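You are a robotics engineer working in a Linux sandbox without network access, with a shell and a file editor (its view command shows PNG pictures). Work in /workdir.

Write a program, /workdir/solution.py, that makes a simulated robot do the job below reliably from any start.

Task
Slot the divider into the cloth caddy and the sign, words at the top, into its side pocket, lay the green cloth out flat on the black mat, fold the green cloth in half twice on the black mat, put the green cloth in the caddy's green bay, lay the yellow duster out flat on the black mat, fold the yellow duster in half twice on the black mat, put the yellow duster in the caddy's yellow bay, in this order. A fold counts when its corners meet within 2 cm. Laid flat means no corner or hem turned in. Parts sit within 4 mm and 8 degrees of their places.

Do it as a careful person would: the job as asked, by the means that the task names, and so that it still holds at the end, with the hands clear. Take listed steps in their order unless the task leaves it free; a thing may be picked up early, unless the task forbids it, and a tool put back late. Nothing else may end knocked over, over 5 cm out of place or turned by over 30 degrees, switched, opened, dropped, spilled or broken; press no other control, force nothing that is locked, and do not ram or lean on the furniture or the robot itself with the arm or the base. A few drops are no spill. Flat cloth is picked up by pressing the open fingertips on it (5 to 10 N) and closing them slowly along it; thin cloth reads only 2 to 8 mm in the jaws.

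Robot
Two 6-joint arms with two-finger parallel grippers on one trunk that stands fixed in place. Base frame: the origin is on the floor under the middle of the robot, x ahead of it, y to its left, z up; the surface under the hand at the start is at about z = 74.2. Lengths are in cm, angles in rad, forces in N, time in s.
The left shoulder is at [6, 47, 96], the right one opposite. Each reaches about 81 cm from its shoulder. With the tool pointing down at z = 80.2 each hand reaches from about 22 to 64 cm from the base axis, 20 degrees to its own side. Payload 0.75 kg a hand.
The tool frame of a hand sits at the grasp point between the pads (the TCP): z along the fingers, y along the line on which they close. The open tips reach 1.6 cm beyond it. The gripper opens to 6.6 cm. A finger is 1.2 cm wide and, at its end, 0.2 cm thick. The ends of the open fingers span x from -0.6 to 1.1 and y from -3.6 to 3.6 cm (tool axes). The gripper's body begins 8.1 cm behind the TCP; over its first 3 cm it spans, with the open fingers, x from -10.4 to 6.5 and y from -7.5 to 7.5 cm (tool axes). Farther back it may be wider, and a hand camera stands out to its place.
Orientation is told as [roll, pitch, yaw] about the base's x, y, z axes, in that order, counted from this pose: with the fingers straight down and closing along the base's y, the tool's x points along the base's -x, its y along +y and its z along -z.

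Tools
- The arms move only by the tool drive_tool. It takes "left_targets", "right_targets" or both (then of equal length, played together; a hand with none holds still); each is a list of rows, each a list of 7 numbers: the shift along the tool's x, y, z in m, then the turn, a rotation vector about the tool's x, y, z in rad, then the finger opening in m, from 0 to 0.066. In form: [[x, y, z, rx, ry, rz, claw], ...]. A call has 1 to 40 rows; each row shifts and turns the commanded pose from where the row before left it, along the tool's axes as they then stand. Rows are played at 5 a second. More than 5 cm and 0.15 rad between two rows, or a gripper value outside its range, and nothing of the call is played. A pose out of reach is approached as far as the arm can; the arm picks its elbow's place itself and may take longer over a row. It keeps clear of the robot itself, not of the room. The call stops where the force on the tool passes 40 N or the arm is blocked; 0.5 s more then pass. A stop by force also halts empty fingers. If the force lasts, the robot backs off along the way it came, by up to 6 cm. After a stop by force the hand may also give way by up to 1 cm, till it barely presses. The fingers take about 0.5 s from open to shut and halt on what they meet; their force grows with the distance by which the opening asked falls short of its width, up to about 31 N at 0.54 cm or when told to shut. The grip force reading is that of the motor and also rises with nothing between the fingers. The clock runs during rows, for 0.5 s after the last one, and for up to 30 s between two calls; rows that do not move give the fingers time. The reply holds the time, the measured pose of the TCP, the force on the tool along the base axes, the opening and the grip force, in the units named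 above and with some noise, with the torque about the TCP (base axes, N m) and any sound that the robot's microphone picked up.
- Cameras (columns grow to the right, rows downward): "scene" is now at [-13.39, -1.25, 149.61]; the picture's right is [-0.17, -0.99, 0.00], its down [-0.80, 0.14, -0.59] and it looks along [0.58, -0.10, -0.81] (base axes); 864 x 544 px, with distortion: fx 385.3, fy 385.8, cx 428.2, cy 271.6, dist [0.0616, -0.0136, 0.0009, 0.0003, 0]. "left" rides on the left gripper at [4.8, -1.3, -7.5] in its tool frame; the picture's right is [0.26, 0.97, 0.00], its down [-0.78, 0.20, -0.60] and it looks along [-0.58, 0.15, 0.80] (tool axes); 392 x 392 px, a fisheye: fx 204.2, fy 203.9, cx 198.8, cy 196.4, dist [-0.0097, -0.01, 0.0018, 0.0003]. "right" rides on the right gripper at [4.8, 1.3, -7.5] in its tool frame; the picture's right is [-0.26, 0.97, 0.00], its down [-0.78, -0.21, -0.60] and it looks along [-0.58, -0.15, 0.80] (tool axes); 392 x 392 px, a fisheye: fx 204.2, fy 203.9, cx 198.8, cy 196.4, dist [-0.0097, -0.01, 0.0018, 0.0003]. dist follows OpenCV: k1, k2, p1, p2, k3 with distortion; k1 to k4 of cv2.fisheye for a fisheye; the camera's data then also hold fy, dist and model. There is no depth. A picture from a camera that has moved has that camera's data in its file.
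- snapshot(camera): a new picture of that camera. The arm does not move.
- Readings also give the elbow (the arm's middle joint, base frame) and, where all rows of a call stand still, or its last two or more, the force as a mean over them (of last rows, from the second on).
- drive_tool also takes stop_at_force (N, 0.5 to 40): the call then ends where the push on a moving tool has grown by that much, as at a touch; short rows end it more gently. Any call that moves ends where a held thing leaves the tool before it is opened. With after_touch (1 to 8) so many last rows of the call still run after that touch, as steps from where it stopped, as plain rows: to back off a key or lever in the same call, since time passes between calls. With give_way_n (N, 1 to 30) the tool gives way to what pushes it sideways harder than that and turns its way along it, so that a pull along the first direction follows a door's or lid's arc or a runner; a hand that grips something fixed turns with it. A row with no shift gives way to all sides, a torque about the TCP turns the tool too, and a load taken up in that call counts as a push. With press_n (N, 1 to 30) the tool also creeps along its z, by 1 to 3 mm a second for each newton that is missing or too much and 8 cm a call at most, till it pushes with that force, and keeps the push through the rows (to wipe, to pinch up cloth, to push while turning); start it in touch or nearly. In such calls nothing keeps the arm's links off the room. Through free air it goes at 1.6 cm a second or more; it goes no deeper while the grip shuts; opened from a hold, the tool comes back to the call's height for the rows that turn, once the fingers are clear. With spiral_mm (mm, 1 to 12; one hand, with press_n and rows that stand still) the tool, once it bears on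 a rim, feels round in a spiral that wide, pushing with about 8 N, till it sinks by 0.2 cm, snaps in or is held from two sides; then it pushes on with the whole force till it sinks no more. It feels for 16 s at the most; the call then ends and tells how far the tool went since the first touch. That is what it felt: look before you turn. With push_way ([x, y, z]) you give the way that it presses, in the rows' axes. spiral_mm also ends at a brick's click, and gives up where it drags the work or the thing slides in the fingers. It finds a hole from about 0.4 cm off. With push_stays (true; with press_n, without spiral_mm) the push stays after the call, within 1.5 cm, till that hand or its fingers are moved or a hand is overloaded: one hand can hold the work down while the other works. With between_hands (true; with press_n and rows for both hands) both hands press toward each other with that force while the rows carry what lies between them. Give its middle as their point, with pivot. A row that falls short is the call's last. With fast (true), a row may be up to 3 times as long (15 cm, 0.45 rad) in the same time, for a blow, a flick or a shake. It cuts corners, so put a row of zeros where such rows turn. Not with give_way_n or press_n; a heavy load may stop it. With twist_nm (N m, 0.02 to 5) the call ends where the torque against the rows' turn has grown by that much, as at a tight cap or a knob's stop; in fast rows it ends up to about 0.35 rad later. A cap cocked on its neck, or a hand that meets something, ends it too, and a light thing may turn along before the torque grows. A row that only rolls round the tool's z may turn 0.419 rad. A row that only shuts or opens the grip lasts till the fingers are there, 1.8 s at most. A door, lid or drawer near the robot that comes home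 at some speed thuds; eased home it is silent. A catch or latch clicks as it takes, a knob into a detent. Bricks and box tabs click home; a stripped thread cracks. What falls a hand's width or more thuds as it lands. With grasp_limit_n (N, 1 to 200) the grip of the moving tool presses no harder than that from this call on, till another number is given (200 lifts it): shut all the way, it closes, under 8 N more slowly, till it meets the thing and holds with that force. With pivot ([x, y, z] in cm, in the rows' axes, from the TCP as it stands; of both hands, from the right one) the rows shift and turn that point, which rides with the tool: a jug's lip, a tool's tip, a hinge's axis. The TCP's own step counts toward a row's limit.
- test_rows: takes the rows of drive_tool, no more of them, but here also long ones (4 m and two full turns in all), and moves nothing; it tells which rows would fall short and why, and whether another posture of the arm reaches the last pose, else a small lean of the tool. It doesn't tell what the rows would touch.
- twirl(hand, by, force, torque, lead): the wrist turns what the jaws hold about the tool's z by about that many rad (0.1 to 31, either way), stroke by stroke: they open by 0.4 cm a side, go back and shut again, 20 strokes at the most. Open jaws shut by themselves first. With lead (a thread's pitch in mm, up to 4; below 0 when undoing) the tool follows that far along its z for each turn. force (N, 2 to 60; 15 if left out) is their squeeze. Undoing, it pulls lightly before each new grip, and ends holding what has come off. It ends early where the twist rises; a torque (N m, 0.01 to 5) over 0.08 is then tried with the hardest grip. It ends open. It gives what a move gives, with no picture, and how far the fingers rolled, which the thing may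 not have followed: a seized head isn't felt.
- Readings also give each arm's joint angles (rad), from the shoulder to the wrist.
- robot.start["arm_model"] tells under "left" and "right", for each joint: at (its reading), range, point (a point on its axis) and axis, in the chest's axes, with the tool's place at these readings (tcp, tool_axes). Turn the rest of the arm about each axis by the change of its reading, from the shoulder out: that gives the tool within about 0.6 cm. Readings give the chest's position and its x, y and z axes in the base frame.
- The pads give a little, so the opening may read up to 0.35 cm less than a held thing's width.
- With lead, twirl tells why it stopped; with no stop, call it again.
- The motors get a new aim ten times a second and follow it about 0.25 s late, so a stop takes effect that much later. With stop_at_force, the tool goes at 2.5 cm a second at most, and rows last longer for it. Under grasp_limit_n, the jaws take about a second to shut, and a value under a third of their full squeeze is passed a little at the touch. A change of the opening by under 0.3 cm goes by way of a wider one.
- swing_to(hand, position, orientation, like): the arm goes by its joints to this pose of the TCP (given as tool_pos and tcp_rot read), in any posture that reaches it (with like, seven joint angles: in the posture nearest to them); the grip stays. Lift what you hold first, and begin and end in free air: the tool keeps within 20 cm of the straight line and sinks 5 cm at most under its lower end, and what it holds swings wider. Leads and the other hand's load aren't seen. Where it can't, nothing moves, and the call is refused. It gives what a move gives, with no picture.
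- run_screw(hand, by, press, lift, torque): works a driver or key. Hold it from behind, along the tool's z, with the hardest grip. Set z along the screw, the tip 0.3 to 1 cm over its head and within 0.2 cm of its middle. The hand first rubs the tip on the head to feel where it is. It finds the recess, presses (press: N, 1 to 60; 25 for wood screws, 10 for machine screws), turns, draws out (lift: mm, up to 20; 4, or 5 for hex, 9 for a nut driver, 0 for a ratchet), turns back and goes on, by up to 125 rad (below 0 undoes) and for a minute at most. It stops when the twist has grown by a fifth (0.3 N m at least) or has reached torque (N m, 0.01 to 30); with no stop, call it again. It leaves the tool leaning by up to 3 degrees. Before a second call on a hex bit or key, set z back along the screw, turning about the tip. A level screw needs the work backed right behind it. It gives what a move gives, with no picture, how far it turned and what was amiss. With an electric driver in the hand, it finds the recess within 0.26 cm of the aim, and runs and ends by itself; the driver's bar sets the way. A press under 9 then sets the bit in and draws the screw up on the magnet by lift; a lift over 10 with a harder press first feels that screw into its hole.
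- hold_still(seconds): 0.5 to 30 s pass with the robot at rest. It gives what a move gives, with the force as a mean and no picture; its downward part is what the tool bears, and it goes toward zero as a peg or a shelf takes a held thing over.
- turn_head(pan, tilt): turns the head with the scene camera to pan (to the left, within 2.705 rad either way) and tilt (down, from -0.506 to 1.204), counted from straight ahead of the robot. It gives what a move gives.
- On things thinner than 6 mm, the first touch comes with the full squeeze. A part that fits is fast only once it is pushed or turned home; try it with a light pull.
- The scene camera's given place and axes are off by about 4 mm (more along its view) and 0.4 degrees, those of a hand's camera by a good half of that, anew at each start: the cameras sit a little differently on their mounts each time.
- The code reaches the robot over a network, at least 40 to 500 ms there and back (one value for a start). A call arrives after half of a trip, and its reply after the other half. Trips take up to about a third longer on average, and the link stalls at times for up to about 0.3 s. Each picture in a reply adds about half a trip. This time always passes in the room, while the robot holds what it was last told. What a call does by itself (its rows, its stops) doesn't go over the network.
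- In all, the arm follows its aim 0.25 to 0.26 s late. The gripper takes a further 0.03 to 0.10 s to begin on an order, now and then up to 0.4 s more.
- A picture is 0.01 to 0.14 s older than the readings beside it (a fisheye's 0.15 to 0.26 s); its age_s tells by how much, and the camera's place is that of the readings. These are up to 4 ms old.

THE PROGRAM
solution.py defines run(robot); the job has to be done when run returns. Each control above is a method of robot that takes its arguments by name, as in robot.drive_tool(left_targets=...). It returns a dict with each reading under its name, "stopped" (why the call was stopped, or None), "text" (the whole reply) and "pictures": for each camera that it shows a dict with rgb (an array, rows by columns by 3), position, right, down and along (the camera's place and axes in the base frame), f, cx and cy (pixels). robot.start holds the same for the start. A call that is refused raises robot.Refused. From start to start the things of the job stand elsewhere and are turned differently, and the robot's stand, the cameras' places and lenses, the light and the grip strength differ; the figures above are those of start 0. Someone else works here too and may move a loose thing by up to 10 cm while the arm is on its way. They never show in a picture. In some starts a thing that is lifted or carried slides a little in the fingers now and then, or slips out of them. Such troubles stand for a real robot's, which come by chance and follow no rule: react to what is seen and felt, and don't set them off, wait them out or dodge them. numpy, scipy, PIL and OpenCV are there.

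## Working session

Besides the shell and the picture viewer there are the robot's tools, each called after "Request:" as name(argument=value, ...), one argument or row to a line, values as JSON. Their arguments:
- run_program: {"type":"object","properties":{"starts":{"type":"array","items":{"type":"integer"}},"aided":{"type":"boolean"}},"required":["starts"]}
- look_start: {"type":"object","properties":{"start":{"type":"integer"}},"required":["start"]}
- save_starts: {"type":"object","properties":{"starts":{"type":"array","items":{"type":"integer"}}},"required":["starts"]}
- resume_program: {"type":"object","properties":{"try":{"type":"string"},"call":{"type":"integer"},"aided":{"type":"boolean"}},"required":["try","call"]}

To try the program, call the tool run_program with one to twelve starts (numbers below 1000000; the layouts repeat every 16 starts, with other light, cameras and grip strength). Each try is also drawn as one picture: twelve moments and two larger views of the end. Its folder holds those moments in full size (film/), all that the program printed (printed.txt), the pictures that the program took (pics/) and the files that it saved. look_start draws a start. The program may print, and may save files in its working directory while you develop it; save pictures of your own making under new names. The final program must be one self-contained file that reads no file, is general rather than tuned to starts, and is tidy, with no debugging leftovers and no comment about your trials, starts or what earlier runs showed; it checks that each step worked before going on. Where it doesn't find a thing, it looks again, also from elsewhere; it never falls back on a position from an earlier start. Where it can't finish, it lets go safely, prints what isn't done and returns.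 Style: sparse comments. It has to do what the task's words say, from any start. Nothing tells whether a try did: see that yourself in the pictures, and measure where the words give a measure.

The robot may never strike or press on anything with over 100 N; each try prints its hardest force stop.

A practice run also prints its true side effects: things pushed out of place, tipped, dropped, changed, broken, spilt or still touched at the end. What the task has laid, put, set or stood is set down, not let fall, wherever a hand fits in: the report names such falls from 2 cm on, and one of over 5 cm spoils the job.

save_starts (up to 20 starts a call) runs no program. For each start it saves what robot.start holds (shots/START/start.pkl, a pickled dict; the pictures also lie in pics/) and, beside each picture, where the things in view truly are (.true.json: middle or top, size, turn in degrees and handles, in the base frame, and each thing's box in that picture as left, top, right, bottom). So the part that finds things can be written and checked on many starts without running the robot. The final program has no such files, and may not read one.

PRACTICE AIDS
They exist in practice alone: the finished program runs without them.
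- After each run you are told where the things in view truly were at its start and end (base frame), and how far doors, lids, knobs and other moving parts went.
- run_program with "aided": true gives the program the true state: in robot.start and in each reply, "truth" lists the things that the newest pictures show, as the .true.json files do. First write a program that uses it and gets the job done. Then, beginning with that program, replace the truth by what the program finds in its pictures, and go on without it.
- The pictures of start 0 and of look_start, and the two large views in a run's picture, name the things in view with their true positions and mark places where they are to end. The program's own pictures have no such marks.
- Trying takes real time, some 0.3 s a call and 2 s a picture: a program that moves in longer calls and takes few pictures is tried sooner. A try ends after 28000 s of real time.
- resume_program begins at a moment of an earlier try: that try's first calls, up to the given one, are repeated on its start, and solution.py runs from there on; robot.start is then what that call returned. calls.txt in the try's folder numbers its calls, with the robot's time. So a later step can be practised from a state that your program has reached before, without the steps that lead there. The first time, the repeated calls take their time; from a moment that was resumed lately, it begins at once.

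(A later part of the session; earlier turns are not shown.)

```bash
cd /workdir && cat src/g_hands.py
```

```text
BITE = 2.7
PINCH_OPENING = 4.5
HOVER = 5.0
LEANS = (0.1, 0.0, 0.2, -0.1, 0.3, -0.2, 0.4, -0.3, 0.5, -0.4, 0.6, -0.5)
DECK, DECK_SIZE = Pose([0, 0, 60]), (31, 80, 62)
HAND_BLOCKS = (((0, 0, -0.7), (2.4, 8, 4.6)), ((0, 0, -5.5), (4, 12.9, 5.2)), ((0, 0, -9.8), (7, 15, 3.4)),
               ((-6.8, 0, -11), (7.6, 6, 5.9)), ((5, 0, -7.7), (3, 5.4, 2.6)), ((0, 0, -17), (6, 7, 12)))


class Mishap(Exception):
    """The cloth slipped, or was not where it had been seen."""


class Pinch:
    """A place for the open fingertips; the hand's picture is checked within radius of point."""

    def __init__(self, arm, pose, point, radius, along=None, cost=0.0):
        self.arm, self.pose, self.point, self.radius, self.along, self.cost = arm, pose, point, radius, along, cost
        self.outer, self.offset, self.bite = 0.0, 0.0, BITE


def gap(*hands):
    """Clearance between two hands, each given as its arm and pose."""
    return min(box_distance(pose @ arm.body(pose.grip), other @ Pose(centre), size)
               for (arm, pose), (_, other) in (hands, hands[::-1]) for centre, size in HAND_BLOCKS)


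def cant_towards(direction, facing, cant):
    return cant * np.sign(direction @ left_of(heading(facing)))


class Hands:
    """Seeing, pinching, carrying and letting go of cloth."""

    def __init__(self, world):
        self.world, self.rig = world, world.rig
        self.held, self.missed = {}, []

    def seen(self, view, colour, plan, z):
        return sample(cloth_share(view, colour), view.project(at(plan.xy, z)), np.nan)

    def outline(self, colour, height=0.15):
        """The cloth as the head sees it, or None."""
        world, plan = self.world, self.world.plan
        view = world.overview()
        world.track_caddy(view)
        label = plan.fill(rectangle(world.bay(colour), LABEL_SIZE, 0.8))
        mask = (self.seen(view, colour, plan, SURFACE + height) > 0.45) & ~label
        for blob in blobs(morph(mask, cv2.MORPH_CLOSE, 1), 700):
            if world.table[blob].mean() > 0.4:
                return Outline(plan, ndi.binary_fill_holes(blob), SURFACE + height)
        return None

    def look(self, colour, height=0.15):
        self.stand_by()
        outline = self.outline(colour, height)
        if outline is None and not self.held:
            self.rig.park()
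            for pan, tilt in ((0.0, 0.0), (0.45, 0.0), (-0.45, 0.0), (0.0, 0.25)):
                self.world.glance(pan, tilt)
                outline = outline or self.outline(colour, height)
            self.world.glance(0.0, 0.0)
        DBG_look(self, colour, outline)
        if outline is None:
            raise Mishap("the cloth is not in sight")
        return outline

    def room(self, arm, pose):
        """Clearance of a hand from the caddy, what stands in it, the wall and the robot."""
        world, points = self.world, pose @ arm.body(pose.grip)
        plates = [plate.distance(points, world.caddy @ plate.seat) for plate in world.fitted]
        return min(plates + [world.caddy_gap(points), world.mat.pos[0] + 30 - points[:, 0].max(), box_distance(points, DECK, DECK_SIZE)])

    def fitting(self, arm, tip, yaw, opening, cant=0.0, leans=LEANS):
        """Poses with the open fingertips at tip that the arm reaches and has room for."""
        other, fingers = self.rig.other(arm), tip + np.outer(np.linspace(-0.5, 0.5, 7) * opening, at(left_of(heading(yaw)), 0.0))
        if self.world.caddy_gap(fingers) < 0.8:
            return
        for lean in leans:
            pose = tips_at(tip, hand_axes(yaw, lean, cant), opening)
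            if arm.reaches(pose.raised(-0.7), pose, slack=X.slack) and arm.reaches(pose.raised(HOVER + 1), slack=X.slack - 0.4) and self.room(arm, pose) > 0.8:
                if other not in self.held or gap((arm, pose), (other, other.goal.opened(0.0))) > 3.0:
                    yield abs(lean - 0.05) + 0.1 * abs(arm.roll(pose)), pose

    def edge_pinches(self, arm, outline, corner, ahead, offsets=(1.5, 2.2, 3.0, 4.0, 5.0)):
        """Ways of pinching an edge beside a corner with one fingertip on the cloth, the best first."""
        along = corner.ahead if ahead else corner.behind
        found = []
        for skew in (0, 0.2, -0.2, 0.4, -0.4):
            across = heading(angle_of(along) + skew + (np.pi / 2 if ahead else -np.pi / 2))
            for offset in offsets:
                rim = outline.rim(corner.xy + offset * along, across)
                if rim is not None and outline.inside(rim + BITE * across) > 1.0:
                    break
            else:
                continue
            tip = at(rim + (BITE - PINCH_OPENING / 2) * across, SURFACE)
            if box_distance(tip[None], self.world.caddy, TRAY_SIZE) < 0 or tip[0] < self.world.edge + 2:
                continue
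            extra = 2 * abs(skew) + 0.3 * abs(offset - offsets[0]) + sum(norm(rim - spot) < 3 for spot in self.missed)
            for flip in (0, np.pi):
                for cost, pose in islice(self.fitting(arm, tip, angle_of(along) + skew + flip, PINCH_OPENING), 4):
                    pinch = Pinch(arm, pose, rim, 5.5, heading(angle_of(along) + skew), cost + extra + 0.1 * flip)
                    pinch.outer, pinch.offset = -np.sign(across @ pose.axes[:2, 1]), offset
                    found.append(pinch)
        return sorted(found, key=lambda p: p.cost)

    def ridge_pinches(self, arm, tip, along, radius, opening=4.0, leans=LEANS, flips=(0, np.pi)):
        """Ways of raising a ridge that runs through tip, with both fingertips on the cloth, the best first."""
        found = [Pinch(arm, pose, tip[:2], radius, along, cost + 0.1 * flip) for flip in flips
                 for cost, pose in islice(self.fitting(arm, tip, angle_of(along) + flip, opening, leans=leans), 5)]
        return sorted(found, key=lambda p: p.cost)

    @staticmethod
    def together(first, second, least=3.5):
        pairs = sorted(product(first[:12], second[:12]), key=lambda p: p[0].cost + p[1].cost)
        return next((list(pair) for pair in pairs if gap(*((p.arm, p.pose) for p in pair)) > least), None)

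    def hover(self, poses, height=SURFACE + 12):
        """Brings hands to poses by a way above the things on the table."""
        paths = {}
        for arm, pose in poses.items():
            here = arm.goal
            far = norm((here.pos - pose.pos)[:2]) > 3 or abs(wrap(here.facing - pose.facing)) > 0.5
            away = here.raised(far * max(height - here.tip[2], 0), arm.aim.grip)
            above = (pose.raised(far * max(z - pose.tip[2], 0)) for z in height - np.arange(8))
            paths[arm] = [away if arm.reaches(away) else arm.reaching(away.tip, away.facing, grip=away.grip),
                          next(filter(arm.reaches, above), pose), pose]
        self.carry(paths, 24, rest=1)

    def locate(self, pinch, outline, colour, follow):
        """How far the hand is to move by its own picture; unless it is to follow the cloth, that is only checked."""
        arm, point = pinch.arm, pinch.point
        view = self.world.close_up(arm, learn=False)
        own = view.tool.twist_to(arm.pose) * [1, 1, 0, 0, 0, 1]
        if not pinch.radius:
            return own
        other = self.rig.other(arm)
        body = other.pose @ other.body(other.width)
        body = body[(body - view.pos) @ view.axes[:, 2] > 1]
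        if len(body) > 2:
            cv2.fillConvexPoly(view.classes, cv2.convexHull(view.project(body).astype(np.int32)), 0)
        patch = Plan(point - pinch.radius, point + pinch.radius, 0.2 + pinch.radius / 100)
        share = self.seen(view, colour, patch, outline.z)
        known = np.isfinite(share) & (np.linalg.norm(patch.xy - point, axis=-1) < pinch.radius)
        known &= np.abs(outline.inside(patch.xy)) < (5.5 if pinch.radius < 6 else 2.0)
        if known.sum() < 200:
            return own
        shift = np.zeros(2)
        for step, count in ((0.3, 8), (0.06, 4)):
            shifts = shift + step * np.array(list(product(range(-count, count + 1), repeat=2)))
            expected = np.clip(0.5 + 3 * outline.inside(patch.xy[known] - shifts[:, None]), 0, 1)
            misfit = np.abs(expected - share[known]).mean(1) + 0.008 * (shifts ** 2).sum(1)
            shift = shifts[misfit.argmin()]
        P('   locate', arm.name, shift, own[:2], view.fitted, round(misfit.min(), 3), known.sum()); DBG_aim(view, point, outline, shift)
        if misfit.min() > 0.25 - 0.05 * follow or norm(shift) > (2.6 if follow and misfit.min() < 0.12 else 1.8):
            self.missed.append(point)
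            raise Mishap("the cloth is not where it was seen")
        return own + np.r_[shift, 0, 0, 0, 0] * follow

    def reach_for(self, pinches, outline, colour, exact):
        """Brings the open fingertips onto the cloth."""
        self.hover({p.arm: p.pose.raised(HOVER) for p in pinches})
        for p in pinches:
            p.pose = p.pose.twisted(self.locate(p, outline, colour, not exact))
        self.carry({p.arm: p.pose.raised(1.5) for p in pinches}, 10, rest=1)
        self.rig.settle(*(p.arm for p in pinches), within=0.2, angle=0.012 if exact else 0.025, rounds=2 + exact, weights=(1, 1, 0.4))
        self.carry({p.arm: p.pose.raised(-0.3) for p in pinches}, 4)
        for _ in range(3 * exact):
            misses = {p: at(p.pose.tip - p.arm.pose.tip, 0.0) for p in pinches}
            P('   touch', [np.r_[miss @ p.pose.axes[:, 1], norm(miss)] for p, miss in misses.items()])
            off = [p for p, miss in misses.items() if abs(miss @ p.pose.axes[:, 1]) > 0.08 or norm(miss) > 0.5]
            if not off:
                break
            self.carry({p.arm: p.pose.raised(1.5) for p in off}, 8)
            for p in off:
                p.arm.trim[:3] += 0.8 * misses[p]
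            self.carry({p.arm: [p.pose.raised(1.5), p.pose.raised(-0.3)] for p in off}, 4)

    def rub(self, arms, openings, force, shifts=None):
        """Presses the fingertips down while they open or close."""
        touch = {arm: arm.aim.raised(arm.read.pos[2] - arm.aim.pos[2]) for arm in arms}
        stopped = self.rig.play({arm: [Pose(p.pos, p.axes, p.grip, (force + 2) * k) for k in (0.4, 0.7, 1, 1)] for arm, p in touch.items()})
        rows = {}
        for arm, p in touch.items():
            push, way = force + 2 + np.clip(force - arm.force[2], -5, 5), np.zeros(3) if shifts is None else shifts[arm]
            # the slight sway keeps the rows at their pace
            rows[arm] = [Pose(p.pos + p.axes[:, 0] * 0.012 * (k % 2) + way * (grip - openings[0]), p.axes, grip, push) for k, grip in enumerate(openings)]
        return stopped or self.rig.play(rows)

    def nip(self, pinches, force):
        """Closes the fingertips along the cloth, going on if it springs free on the way."""
        arms, opening = [p.arm for p in pinches], pinches[0].pose.grip
        for _ in range(3):
            stopped = self.rub(arms, np.r_[np.linspace(opening, 0, int(2 * opening) + 2), 0, 0], force)
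            opening = min(arm.width for arm in arms)
            if "left the tool" not in (stopped or "") or opening < 0.1:
                break
        return stopped

    def take(self, pinches, outline, colour, force=11.0, exact=False):
        self.reach_for(pinches, outline, colour, exact)
        self.grasped(pinches, self.nip(pinches, force))

    def grasped(self, pinches, stopped):
        for p in pinches:
            P('   pinched', p.arm.name, p.arm.width, 'at', p.point, p.arm.pose.tip - p.pose.tip, p.arm.force, ROBOT[0].time)
            self.held[p.arm] = p
        self.missed += [p.point for p in pinches]
        self.check(stopped)
        self.carry({p.arm: p.arm.pose.raised(2.5, 0.0) for p in pinches}, 8)
        self.missed = []

    def check(self, stopped):
        lost = [arm for arm in self.held if arm.width < 0.05 or "left the tool" in (stopped or "") and f"({arm.name} hand)" in stopped]
        for arm in lost:
            del self.held[arm]
        if lost or stopped:
            raise Mishap("the cloth slipped" if lost else stopped)

    def carry(self, paths, speed, **options):
        self.check(self.rig.move(paths, speed, **options))

    def insist(self, paths, speed, **options):
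        """A motion that is taken up again after a stop."""
        for _ in range(3):
            if not self.rig.move(paths, speed, **options):
                break

    def let_go(self, *arms):
        """Sets pinched edges down: the inner fingertip stays while the outer one strokes the hem out."""
        if not arms:
            return
        self.rig.move({arm: arm.goal.raised(SURFACE + 0.1 + 0.3 * arm.width - arm.goal.tip[2]) for arm in arms}, 8, stop_at_force=18)
        paths = {}
        for arm in arms:
            here, pinch = arm.goal, self.held.pop(arm)
            opening = pinch.bite + 0.8
            opened = here.shifted((unit(at(here.axes[:, 1], 0.0)) * pinch.outer + UP * abs(here.axes[2, 1])) * opening / 2, opening)
            paths[arm] = [opened, opened.raised(2.5), opened.raised(5.0, 6.0)]
        self.insist(paths, 10, grip_speed=4.5)

    def stroke(self, pinches, outline, colour):
        """Smooths corners: the inner fingertip holds the cloth while the outer one slides out over the corner."""
        arms = [p.arm for p in pinches]
        self.reach_for(pinches, outline, colour, False)
        self.rub(arms, np.r_[0.6, 0.6, np.linspace(0.6, 6.2, 9), 6.2], X.iron, {p.arm: at(p.along, 0.0) / 2 for p in pinches})
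        self.insist({arm: arm.goal.raised(4.0) for arm in arms}, 10)

    def lift_free(self):
        paths = {arm: [arm.goal.raised(0.5, max(arm.aim.grip, 3.0)), arm.goal.raised(max(SURFACE + 8 - arm.goal.tip[2], 0.5), PINCH_OPENING)]
                 for arm in self.rig.arms if arm not in self.held}
        if paths:
            self.insist(paths, 10)

    def recover(self):
        """Sets down on the mat whatever is still held."""
        mat = self.world.mat.pos
        self.lift_free()
        for attempt in range(2):
            try:
                self.stand_by()
                paths = {}
                for arm in self.held:
                    here, end = arm.goal, mat[:2] + (4, arm.side * (12 if len(self.held) > 1 else 3))
                    if here.tip[2] > SURFACE + 3.5 or box_distance(here.tip[None], self.world.mat, (*MAT_SIZE, 9)) > 0:
                        paths[arm] = [arm.reaching(at(xy, z), here.facing, 0.1, grip=0.0) for xy, z in
                                      ((here.tip, max(here.tip[2], SURFACE + 18)), (end - (12, 0), SURFACE + 22), (end, SURFACE + 2))]
                if paths:
                    self.carry(paths, 15)
                break
            except Mishap:
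                continue
        self.let_go(*self.held)

    def stand_by(self):
        """Takes the free hands out of the head's view of the mat."""
        poses = {}
        for arm in self.rig.arms:
            pose = tips_at(np.array([self.world.mat.pos[0] - 11, arm.side * 36, SURFACE + 19]), hand_axes(-arm.side * 1.0), PINCH_OPENING)
            if arm not in self.held and norm(arm.goal.pos - pose.pos) > 3:
                poses[arm] = pose
        if poses:
            self.hover(poses)

    def pair(self, middle, span, facings, angle=np.pi / 2, cant=0.0):
        """Poses of both hands holding a line; cant turns the fingers towards the robot."""
        reach, poses = at(heading(angle), 0.0) * span / 2, []
        for arm, facing in zip(self.rig.arms, facings):
            lean = (0.15 + max(24 - span, 0) * 0.045) * np.cos(facing - angle - (arm.side + 1) * np.pi / 2)
            poses.append(arm.reaching(middle + arm.side * reach, facing, lean, cant_towards(-heading(0.0), facing, cant), 0.0, 1.3))
        return poses

    def both(self, pairs, speed, **options):
        self.carry(dict(zip(self.rig.arms, zip(*pairs))), speed, **options)

    def span(self):
        return norm(self.rig.left.pose.tip - self.rig.right.pose.tip)

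    def hang(self, middle, span):
        """Lifts what both hands hold and brings it across in front of the robot; gives the hands' headings."""
        arms = self.rig.arms
        a, b = (arm.goal.tip for arm in arms)
        start, angle = (a + b) / 2, angle_of(a - b)
        facings, turns = np.array([arm.goal.facing for arm in arms]), np.zeros(2)
        for k, arm in enumerate(arms):
            # each hand turns its part of the cloth towards the other hand, the way that its last joint allows
            end = wrap(facings[k] - arm.side * np.pi / 2 - angle_of(self.held[arm].along) - arm.bearing(middle))
            turns[k] = end - wrap(facings[k] - arm.bearing(arm.goal.pos)) + arm.bearing(middle) - arm.bearing(arm.goal.pos)
        self.both([self.pair(at(start + (middle - start) * share, start[2] + (middle[2] - start[2]) * rise), span,
                             facings + turns * share, angle + wrap(np.pi / 2 - angle) * share)
                   for share, rise in ((0.05, 0.3), (0.2, 0.6), (0.5, 0.85), (0.8, 0.97), (1, 1))], 18, rest=1)
        return facings + turns

    def over_edge(self, length, end, height):
        """Way (x, z, share of the cant) that draws a hanging cloth over the table's edge, which combs it straight."""
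        edge, low = self.world.edge, max(0.45 * length, 6.5)
        return [(x, SURFACE + z, cant) for x, z, cant in (
            (edge - 3.5, length + 3, 0.5), (edge - 3.5, low, 1), (edge + 4, 0.6 * low, 1), (end - 4, height + 1, 1), (end, height, 1))]
```

```bash
cd /workdir && cat src/i_fold.py; cat dev/p_u.py; cat dev/dbg.py
```

```text
class Folder:
    """Folds by pinching along the middle: the halves hang together and are drawn down onto the mat."""

    def __init__(self, spreader):
        self.spreader, self.hands, self.world, self.rig = spreader, spreader.hands, spreader.world, spreader.rig
        self.colour, self.side, self.thickness = spreader.colour, spreader.side, spreader.thickness
        self.spine = heading(0.0)

    def box(self, outline):
        """The outline's four corners, anticlockwise, beginning with the two that end the last fold's spine."""
        points = cv2.boxPoints(cv2.minAreaRect(outline.points.astype(np.float32)))
        points = sorted(points, key=lambda p: wrap(angle_of(p - outline.centre) - angle_of(self.spine) - np.pi / 2))
        corners = [outline.corner_near(p, 2.0) for p in points]
        return np.array([p if c is None else c.xy for p, c in zip(points, corners)])

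    def release(self, arms, opening=2.4):
        """Opens the hands without moving the finger under the spine, and draws them back along the fingers."""
        paths = {}
        for arm in arms:
            here = arm.goal
            opened = here.shifted(here.axes[:, 1] * np.sign(here.axes[2, 1]) * opening / 2, opening)
            paths[arm] = [opened, opened.shifted(-3 * here.axes[:, 2]), opened.shifted(-4 * here.axes[:, 2] + 3 * UP, opening + 1.5)]
        self.hands.held.clear()
        self.hands.insist(paths, 8, grip_speed=4)

    def middle_pinches(self, corners, inset=2.2):
        near_right, far_right, far_left, near_left = corners
        # the half that ends on top comes out a little longer
        share = 0.5 - 1.5 * self.thickness / self.side
        left, right = near_left + share * (far_left - near_left), near_right + share * (far_right - near_right)
        along = unit(left - right)
        return self.hands.together(*(self.hands.ridge_pinches(arm, at(end - arm.side * inset * along, SURFACE), -arm.side * along, 16)
                                     for arm, end in zip(self.rig.arms, (left, right))))

    def fold_once(self, outline, pinches):
        hands, spreader, length = self.hands, self.spreader, self.side / 2 - 1.5
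        span = norm(pinches[0].pose.tip - pinches[1].pose.tip) - 0.3
        hands.take(pinches, outline, self.colour, exact=True)
        DBG_note(self, 'nip1')
        facings = hands.hang(np.array([spreader.near + 6, spreader.middle, SURFACE + length + 3]), span)
        way = hands.over_edge(length, spreader.near + length + 0.8, 1.3)
        mat = self.world.mat.pos[1]
        middle = np.clip(4.5 * np.sign(mat), mat - 3, mat + 3)
        pairs = [hands.pair(np.array([x, middle, z]), span, facings, cant=0.45 * cant) for x, z, cant in way]
        hands.both(pairs[:1], 12, rest=3)
        hands.both(pairs[1:], 10, rest=1)
        DBG_note(self, 'laid1')
        self.release(self.rig.arms)
        self.spine = heading(0.0)

    def lift(self, arm, height):
        here = arm.goal
        return [arm.reaching(at(here.tip, SURFACE + z), here.facing, 0.1, grip=0.0) for z in (6, height)]

    def cross_pinches(self, outline):
        """Two ridges across the halved cloth, so close together that the near hand leans over the far one's camera."""
        hands, corners = self.hands, self.box(outline)
        hem, along = corners[2:].mean(0), unit(left_of(corners[3] - corners[2]))
        along *= np.sign(along[0])
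        depth, found = np.median(outline.between_rims(hem, along), 0), []
        for arm in self.rig.arms:
            line = hem - arm.side * (X.bias or 2.6 * self.thickness) * left_of(along)
            near, far = (at(line + x * along, SURFACE + self.thickness) for x in (depth[0] + X.inset, depth[1] - 2.3))
            near = hands.ridge_pinches(arm, near, along, 16, X.opening, (0.45, 0.55, 0.63), [0])
            far = hands.ridge_pinches(self.rig.other(arm), far, along, 16, X.opening, (0.07, 0.0, -0.08, -0.16, -0.24), [0])
            found += [pair for pair in [hands.together(near, far, 2.7)] if pair]
        if not found:
            raise Mishap("the cloth is out of reach")
        return min(found, key=lambda pair: pair[0].cost)

    def fold_again(self, outline):
        hands, length = self.hands, self.side / 2 - 1.5
        near, far = pinches = self.cross_pinches(outline)
        hands.hover({near.arm: near.pose.shifted(at(-2.9 * near.along, HOVER)), far.arm: far.pose.raised(HOVER)})
        hands.take(pinches, outline, self.colour, X.force, True)
        if min(p.arm.width for p in pinches) < 0.13 + 1.55 * self.thickness:
            P('M   THIN', [p.arm.width for p in pinches])
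        DBG_note(self, 'nip2'); P('M   lifted', [p.arm.width for p in pinches])
        start = level((near.pose.tip + far.pose.tip) / 2, near.pose.tip[2], angle_of(near.along))
        holds, yaw = {p.arm: start.inverse() @ p.pose for p in pinches}, -near.arm.side * np.pi / 2

        def carried(frames):
            return {arm: [(frame @ hold).opened(0.0) for frame in frames] for arm, hold in holds.items()}

        way = hands.over_edge(length, self.spreader.near + length + 1.0, 1.3 + 2 * self.thickness)
        for cant, y in product((0.45, 0.35, 0.25, 0.15, 0.0), (-4, -2, 0, 2, 4)):
            frames = [Pose([x, y, z], turn([0, share * (cant if x > 35 else 0.45), 0]) @ turn(UP * yaw)) for x, z, share in way]
            if all(arm.reaches(*path[-2:], slack=0.3) and hands.room(arm, path[-1]) > 1 for arm, path in carried(frames).items()):
                break
        P('   bar', cant, y)
        lifted = start.raised(length + 3 - self.thickness)
        turning = [level(start.pos + share ** 2 * (frames[0].pos - start.pos), lifted.pos[2], start.yaw + share * (yaw - start.yaw))
                   for share in (0.2, 0.4, 0.6, 0.8)]
        hands.carry(carried([lifted, *turning, frames[0]]), 12, rest=3)
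        DBG_note(self, 'hang2'); P('M   hung', [p.arm.width for p in pinches])
        hands.carry(carried(frames[1:]), 10, rest=1)
        DBG_note(self, 'laid2')
        self.release(self.rig.arms)
        self.spine = heading(0.0)

    def take_spine(self, outline, arm):
        """One fingertip comes down on the spine while the other slides in under it."""
        hands, corners = self.hands, self.box(outline)
        middle, along = corners[:2].mean(0), unit(corners[1] - corners[0])
        inward, bite, opening = left_of(along), X.bite, X.bite + 1.6
        for cant in (0.38, 0.28, 0.18):
            tip = at(middle + inward * (bite - opening / 2 * np.cos(cant)), SURFACE + opening / 2 * np.sin(cant) + 0.1)
            options = [option for yaw in (angle_of(along), angle_of(-along))
                       for option in islice(hands.fitting(arm, tip, yaw, opening, cant_towards(inward, yaw, cant)), 1)]
            if options:
                break
        else:
            raise Mishap("the cloth is out of reach")
        pinch = Pinch(arm, min(options, key=lambda o: o[0])[1], middle, 12)
        hands.reach_for([pinch], outline, self.colour, False)
        DBG_shot(self, arm, 're1')
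        start = pinch.pose.raised(-0.4)
        closed = start.shifted(at(inward * np.cos(cant), -np.sin(cant)) * opening / 2, 0.0)
        stopped = self.rig.move({arm: closed}, 4, grip_speed=2.5, rest=2)
        DBG_shot(self, arm, 're2')
        hands.grasped([pinch], stopped)
        return np.sign(inward @ left_of(heading(pinch.pose.facing)))

    def stow(self, outline):
        """Draws the cloth by its spine over the caddy's rim into the bay."""
        hands, arm, length = self.hands, self.rig.right, self.side / 2 - 1
        side = self.take_spine(outline, arm)
        bay = self.world.bay(self.colour)
        facing, height = bay.yaw + (side < 0) * np.pi, 1.3 + 2 * self.thickness
        path = [arm.reaching(bay @ [0, y, z], facing, 0.1, side * cant, 0.0) for y, z, cant in (
            (13.5, length + 2.5, 0.2), (12, length + 1, 0.3), (5, 0.75 * length, 0.3), (-2.5, 5, 0.3), (-6.1, height + 0.5, 0.25), (-6.1, height, 0.25))]
        hands.carry({arm: self.lift(arm, length + 3) + path[:1]}, 12, rest=3)
        DBG_note(self, 'hang3')
        P('   room', [round(hands.room(arm, p), 1) for p in path])
        hands.carry({arm: path[1:]}, 8, rest=1)
        DBG_note(self, 'laid3')
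        self.release([arm])

    def neat(self, outline, folds):
        """Whether the outline is that of the cloth so often folded, with its corners together."""
        short, long = sorted(cv2.minAreaRect(outline.points.astype(np.float32))[1])
        half = self.side / 2
        P('   neat', folds, round(short, 2), round(long, 2), round(outline.area / short / long, 3))
        if folds == 1:
            return half - 1 < short < half + X.f1 and abs(long - self.side) < 1.5 and outline.area > 0.88 * short * long
        return half - 1 < short and long < half + X.f2 and outline.area > 0.85 * short * long

    def from_above(self, xy, z):
        """The cloth around xy as the right hand sees it, or None."""
        hands, arm = self.hands, self.rig.right
        facing = arm.bearing(xy)
        hands.hover({arm: arm.reaching(at(xy - 9 * heading(facing), SURFACE + 18), facing, -0.3, grip=OPEN)})
        view, plan = self.world.close_up(arm, learn=False), Plan(xy - 19, xy + 19, 0.25)
        found = blobs(morph(hands.seen(view, self.colour, plan, z) > 0.45, cv2.MORPH_CLOSE, 1), 700)
        outline = Outline(plan, ndi.binary_fill_holes(found[0]), z) if found else None
        DBG_above(self, view, plan, z, outline)
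        return outline

    def stowed(self):
        bay = self.world.bay(self.colour)
        outline = self.from_above(bay.pos[:2], bay.pos[2] + 3 * self.thickness)
        measure(self, 'stow', outline)
        return outline is not None and self.neat(outline, 2) and np.abs(bay.inverse() @ at(outline.points, 0.0))[:, :2].max() < BAY_SIZE / 2 + 0.6

    def work(self):
        """Lays the cloth out, folds it twice and stows it; each step is checked, and a poor one is made again."""
        hands, spreader, folds, retries = self.hands, self.spreader, 0, 0
        for _ in range(X.looks):
            try:
                outline = hands.look(self.colour, 0.15 + folds * self.thickness)
                if folds:
                    measure(self, 'f%d' % folds, outline)
                if folds == 2 and not self.neat(outline, 2):
                    folds, retries = 1, retries + 1
                if folds and (retries > 2 or not self.neat(outline, folds) or not self.world.on_mat(outline, 0.5)):
                    P('M   AGAIN')
                    folds = retries = 0
                if folds == 0:
                    corners = spreader.work_on(outline)
                    pinches = corners is not None and self.middle_pinches(corners)
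                    if pinches:
                        folds, spreader.smoothed = 1, 0
                        self.fold_once(outline, pinches)
                    elif corners is not None:
                        spreader.open_further(outline)
                elif folds == 1:
                    folds = 2
                    self.fold_again(outline)
                else:
                    retries += 1
                    measure(self, 'f2h', self.from_above(outline.centre, SURFACE + 3 * self.thickness))
                    self.stow(outline)
                    if self.stowed():
                        return
                    folds = 0
            except Mishap as mishap:
                P('M   mishap', ROBOT[0].n, str(mishap)[:60])
                hands.recover() if folds else spreader.carry_on()
        raise Trouble("it is not folded and in its bay")
X.ins=2.2; X.hs=(6,8,10,12); X.dx=0.0; X.dy=0.0; X.b=2.4; X.c=0.35
def zs(f,tag):
    f.world.overview(); f.world.last=None; c=my_corners(f.world,f.colour)
    P('M  ',tag,ROBOT[0].n,'w',[a.width for a in f.rig.arms],np.round(c[f.order]-f.c0,1).tolist(),'tips',[np.round(a.pose.tip-f.c0[0],1).tolist() for a in f.rig.arms]); return c[f.order]
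def shot(f,arm,tag):
    v=f.world.view(arm.name); c=v.project(arm.read.tip).astype(int); save('s_'+tag,cv2.resize(v.rgb[max(c[1]-190,0):c[1]+110,c[0]-150:c[0]+150][::-1,::-1],(320,320),interpolation=cv2.INTER_CUBIC))
def head(f,tag,at_=(36,0,78.)):
    v=f.world.overview(); f.world.last=None; c=v.project(np.array(at_)).astype(int); save('s_'+tag,cv2.resize(v.rgb[c[1]-80:c[1]+70,c[0]-75:c[0]+75],(320,320),interpolation=cv2.INTER_CUBIC))
def fold_u(self,outline):
    hands,rig=self.hands,self.rig; t=self.thickness
    c=my_corners(self.world,self.colour); k=np.argsort(-c[:,1]); self.order=sorted(k[:2],key=lambda i:c[i,2])+sorted(k[2:],key=lambda i:c[i,2]); self.c0=c[self.order]
    corners=self.box(outline); near,far=rig.left,rig.right
    end,corner=corners[0],corners[3]; P('M   box',corners)
    s=unit(corners[1]-corners[0]); e=left_of(s)*np.sign(left_of(s)@(corner-end))
    rim=outline.rim(end+X.ins*s,e); opening=X.b+1.6; yaw=angle_of(-s)
    for cant in (X.c,0.28,0.2,0.1):
        tip=at(rim+e*(X.b-opening/2*np.cos(cant)),SURFACE+opening/2*np.sin(cant)+0.1)
        options=list(hands.fitting(far,tip,yaw,opening,cant_towards(e,yaw,cant),LEANS+(0.55,0.62)))
        if options: break
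    pose=options[0][1]; P('M   cant',cant,pose.axes[:,2])
    p=Pinch(far,pose,rim,12); hands.reach_for([p],outline,self.colour,False)
    closed=p.pose.raised(-0.4).shifted(at(e*np.cos(cant),-np.sin(cant))*opening/2,0.0)
    hands.grasped([p],rig.move({far:closed},4,grip_speed=2.5,rest=2)); zs(self,'spine'); shot(self,far,'spine')
    here=far.goal.tip[:2]
    hands.hover({near:near.reaching(at(corner-9*s-3*e,SURFACE+6),angle_of(s),0.3,grip=OPEN)})
    for h in X.hs:
        hands.carry({far:far.reaching(at(here+h*(X.dx*e+X.dy*s),SURFACE+h),yaw,0.7,cant_towards(e,yaw,0.3),0.0)},8,rest=2); zs(self,'h%d'%h); shot(self,near,'h%d'%h); head(self,'h%d'%h)
@guarded
def run(robot):
    variant(); f=restore(); TOP[0]=f; h=f.hands; colour=f.colour
    o=h.look(colour,0.15+f.thickness); measure(f,'f1',o)
    fold_u(f,o)


import pickle, time, os, json
np.set_printoptions(precision=2, suppress=True, linewidth=170, legacy='1.25')
def P(*a):
    with open('log.txt','a') as f: print(*a, file=f)
class _Counting:
    def __init__(self,robot): self._r=robot; self.n=0; self.truth={}; self.start=robot.start; self.Refused=robot.Refused; self.time=robot.start.get('time',0)
    def __getattr__(self,name):
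        f=getattr(self._r,name)
        def g(**k):
            self.n+=1
            r=f(**k)
            self.time=r.get('time',self.time)
            for t in r.get('truth') or []: self.truth[t['name']]=t
            return r
        return g
ROBOT=[None]; VERBOSE=False
def guarded(fn):
    def run(robot):
        import traceback
        ROBOT[0]=_Counting(robot)
        try: fn(ROBOT[0])
        except Exception: P(traceback.format_exc()); print('CRASH')
    return run
class _Pk(pickle.Pickler):
    def persistent_id(self,o):
        if isinstance(o,type) and globals().get(o.__name__) is o: return 'C'+o.__name__
        if o is ROBOT[0]: return 'R'
class _Un(pickle.Unpickler):
    def persistent_load(self,p): return ROBOT[0] if p=='R' else globals()[p[1:]]
def checkpoint(w,tag=''):
    n=ROBOT[0].n
    w.rig.reply={k:v for k,v in w.rig.reply.items() if k!='pictures'}
    with open(f'ck{n}.pkl','wb') as f: _Pk(f).dump((w,n,ROBOT[0].truth))
    if tag: P('CHECKPOINT',n,tag,'t',ROBOT[0].time)
def restore():
    run,n=open('/workdir/dev/resume.txt').read().split()
    w,n,ROBOT[0].truth=_Un(open(f'/workdir/runs/{run}/ck{n}.pkl','rb')).load()
    ROBOT[0].n=n
    return w
def T(name):
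    t=ROBOT[0].truth.get({GREEN:'green cloth',YELLOW:'yellow duster'}.get(name,name))
    return t
def corners(name):
    t=T(name); return None if t is None else np.array(t['own_corners'])
_cu=World.close_up
def close_up(self,arm,*a,**k):
    v=_cu(self,arm,*a,**k); VERBOSE and P('   close_up',ROBOT[0].n,arm.name,v.fitted,v.surprise[:3],np.degrees(v.surprise[3:])); return v
World.close_up=close_up
_k=[0]
def save(name,im):
    _k[0]+=1; cv2.imwrite(f'd{ROBOT[0].n:03d}_{_k[0]:02d}_{name}.png',np.ascontiguousarray(im[:,:,::-1]))
def dots(im,px,c=(255,0,255),r=1):
    for q in np.reshape(px,(-1,2)):
        if abs(q).max()<5000: cv2.circle(im,(int(round(q[0])),int(round(q[1]))),r,c,-1)
    return im
_play=Rig.play
def play(self,paths,*a,**k):
    r=_play(self,paths,*a,**k)
    x=[l for l in self.reply['text'].split('\n') if not l.startswith(('left_','right_','chest','head','time','stops so')) and 'joints allow' not in l and "row's line" not in l]
    if x: P('   !',ROBOT[0].n,self.reply['time'],x)
    return r
Rig.play=play
if 'Fitter' in globals():
    _ih=Fitter.in_hand
    def in_hand(self,arm,plate,held):
        h,v=_ih(self,arm,plate,held)
        if h is not None:
            P('   in_hand',h.pos,held.twist_to(h)*[1,1,1,57,57,57],arm.width)
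            pose=v.tool@h; save('held',dots(v.rgb.copy(),v.project(pose@plate.edges(pose,v.pos).points)))
        else: P('   LOST',arm.width)
        return h,v
    Fitter.in_hand=in_hand
WALL=time.time()
_ov=World.overview
def overview(self):
    self.last=_ov(self); return self.last
World.overview=overview
def my_corners(w,c):
    t=T(c); m=T('black mat')
    if t is None or m is None: return None
    return np.array(t['own_corners'])+at(w.mat.pos[:2]-np.array(m['top'])[:2],0.0)
def DBG_look(h,colour,o,tag='look'):
    w=h.world; v=w.last; t=T(colour)
    P('LOOK',ROBOT[0].n,'t',ROBOT[0].time,'wall',round(time.time()-WALL),'held',[a.name for a in h.held],'area',o and round(o.area/28**2,2),t and (t['lies_open'],t['own_corners']))
    if o is None: return
    P('    ',[(tuple(np.round(q.xy,1).tolist()),round(np.degrees(q.angle)),round(q.quality,2)) for q in o.corners])
    sub=Plan(o.centre-23,o.centre+23,46/320); im=sample(v.rgb,v.project(at(sub.xy,SURFACE))).copy()
    for q in o.corners: cv2.circle(im,tuple(int(x) for x in sub.cell(q.xy)[::-1]),int(3+6*q.quality),(255,0,0),1)
    c=my_corners(w,colour)
    if c is not None: dots(im,sub.cell(c)[:,::-1],r=2)
    save(tag,im[::-1,::-1]); keep(v,c,colour,tag)
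    w.last=None; checkpoint(TOP[0])
TOP=[None]
def keep(v,c,colour,tag):
    with open(f'h{ROBOT[0].n:03d}_{tag}.pkl','wb') as f: pickle.dump(({k:x for k,x in v.__dict__.items() if k!='tool'},c,colour),f)
def DBG_aim(view,point,o,shift):
    im=view.rgb.copy(); dots(im,view.project(at(o.points[::2]+shift,o.z)),r=0)
    dots(im,view.project(at(point+shift,SURFACE)),(255,0,0),3)
    save('aim',im[:320,36:356])
def DBG_shot(f,arm,tag):
    v=f.world.view(arm.name); save(tag,v.rgb[:320,36:356][::-1,::-1]); keep(v,my_corners(f.world,f.colour),f.colour,tag+arm.name)
def record(f,tag,**k):
    c=my_corners(f.world,f.colour)
    d=dict(tag=tag,n=ROBOT[0].n,t=ROBOT[0].time,colour='gy'[f.colour==YELLOW],c=None if c is None else np.round(c,2).tolist(),tips=[np.round(a.pose.tip,2).tolist() for a in f.rig.arms],w=[a.width for a in f.rig.arms],**k)
    with open('rec.jsonl','a') as g: print(json.dumps(d),file=g)
def DBG_note(f,tag):
    w=f.world; v=w.overview(); c=my_corners(w,f.colour); w.last=None
    im=v.rgb.copy()
    if c is not None: dots(im,v.project(c))
    save(tag,im[130:450,290:610]); record(f,tag)
def DBG_hand(sp,arm,tag):
    v=sp.world.close_up(arm,learn=False); keep(v,my_corners(sp.world,sp.colour),sp.colour,tag+arm.name)
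    save(tag,v.rgb[:320,36:356][::-1,::-1])
START=int(re.findall(r'start(\d+)',os.getcwd()+'start0')[0])
class X: force=24; opening=6.4; inset=1.3; bite=3.2; twice=0; slack=0.4; bias=0.0; limit=0; rows=0; iron=11; short=1.0; smooth=1; accept=2.2; f1=2.2; f2=3.0; looks=14
Pose.push=0.0
def variant():
    q=open('/workdir/dev/queue.txt').read().split('\n'); open('/workdir/dev/queue.txt','w').write('\n'.join(q[1:]))
    open('/workdir/dev/resume.txt','w').write(' '.join(q[0].split()[:2]))
    for kv in q[0].split()[2:]: k,v=kv.split('='); setattr(X,k,eval(v))
    P('M VARIANT',q[0])
def measure(f,tag,o=None):
    c=my_corners(f.world,f.colour); t=T(f.colour)
    if c is None: return
    box=None if o is None else np.round(sorted(cv2.minAreaRect(o.points.astype(np.float32))[1]),1)
    if tag[:4]=='flat': r='open %.2f sides %s z %s'%(t['lies_open'],np.round([norm(c[k]-c[k-1]) for k in range(4)],1),np.round(c[:,2]-74.2,1))
    elif tag=='f1':
        pairs=min((((0,1),(2,3)),((0,3),(1,2))),key=lambda p:sum(norm(c[a]-c[b]) for a,b in p))
        pairs=sorted([sorted([c[a],c[b]],key=lambda q:q[2]) for a,b in pairs],key=lambda p:-p[0][1])
        r='WORST %.1f '%max(norm(a-b) for a,b in pairs)+' '.join(str(np.round(b-a,1)) for a,b in pairs)
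    else:
        d=c[np.argsort(c[:,2])]
        r='XY %.1f 3d %.1f '%(max(norm((a-b)[:2]) for a in c for b in c),max(norm(a-b) for a in c for b in c))+' '.join(str(np.round(q-d[0],1)) for q in d[1:])
    ref=f.world.mat.pos if tag!='stow' else f.world.bay(f.colour).pos
    P('M','gy'[f.colour==YELLOW],tag,ROBOT[0].n,'t%d'%ROBOT[0].time,r,'box',box,'at',np.round((c.mean(0)-ref)[:2],1))
    record(f,tag,box=None if box is None else box.tolist(),spine=f.spine.tolist())
def DBG_above(f,v,plan,z,o):
    c=my_corners(f.world,f.colour); keep(v,c,f.colour,'above')
    sub=Plan(plan.low+6,plan.low+32,26/320); im=sample(v.rgb,v.project(at(sub.xy,z))).copy()
    if o is not None: dots(im,sub.cell(o.points[::2])[:,::-1],(255,0,0),0)
    if c is not None: dots(im,sub.cell(v.on_plane(v.project(c),z))[:,::-1],r=2)
    save('above',im[::-1,::-1])
def cloth(h,colour):
    f=TOP[0]=Folder(Spreader(h,colour,28.0,0.3 if colour==GREEN else 0.15))
    f.work(); P('M DONE',ROBOT[0].time); h.rig.park(); DBG_note(f,'end'); measure(f,'stow')
```

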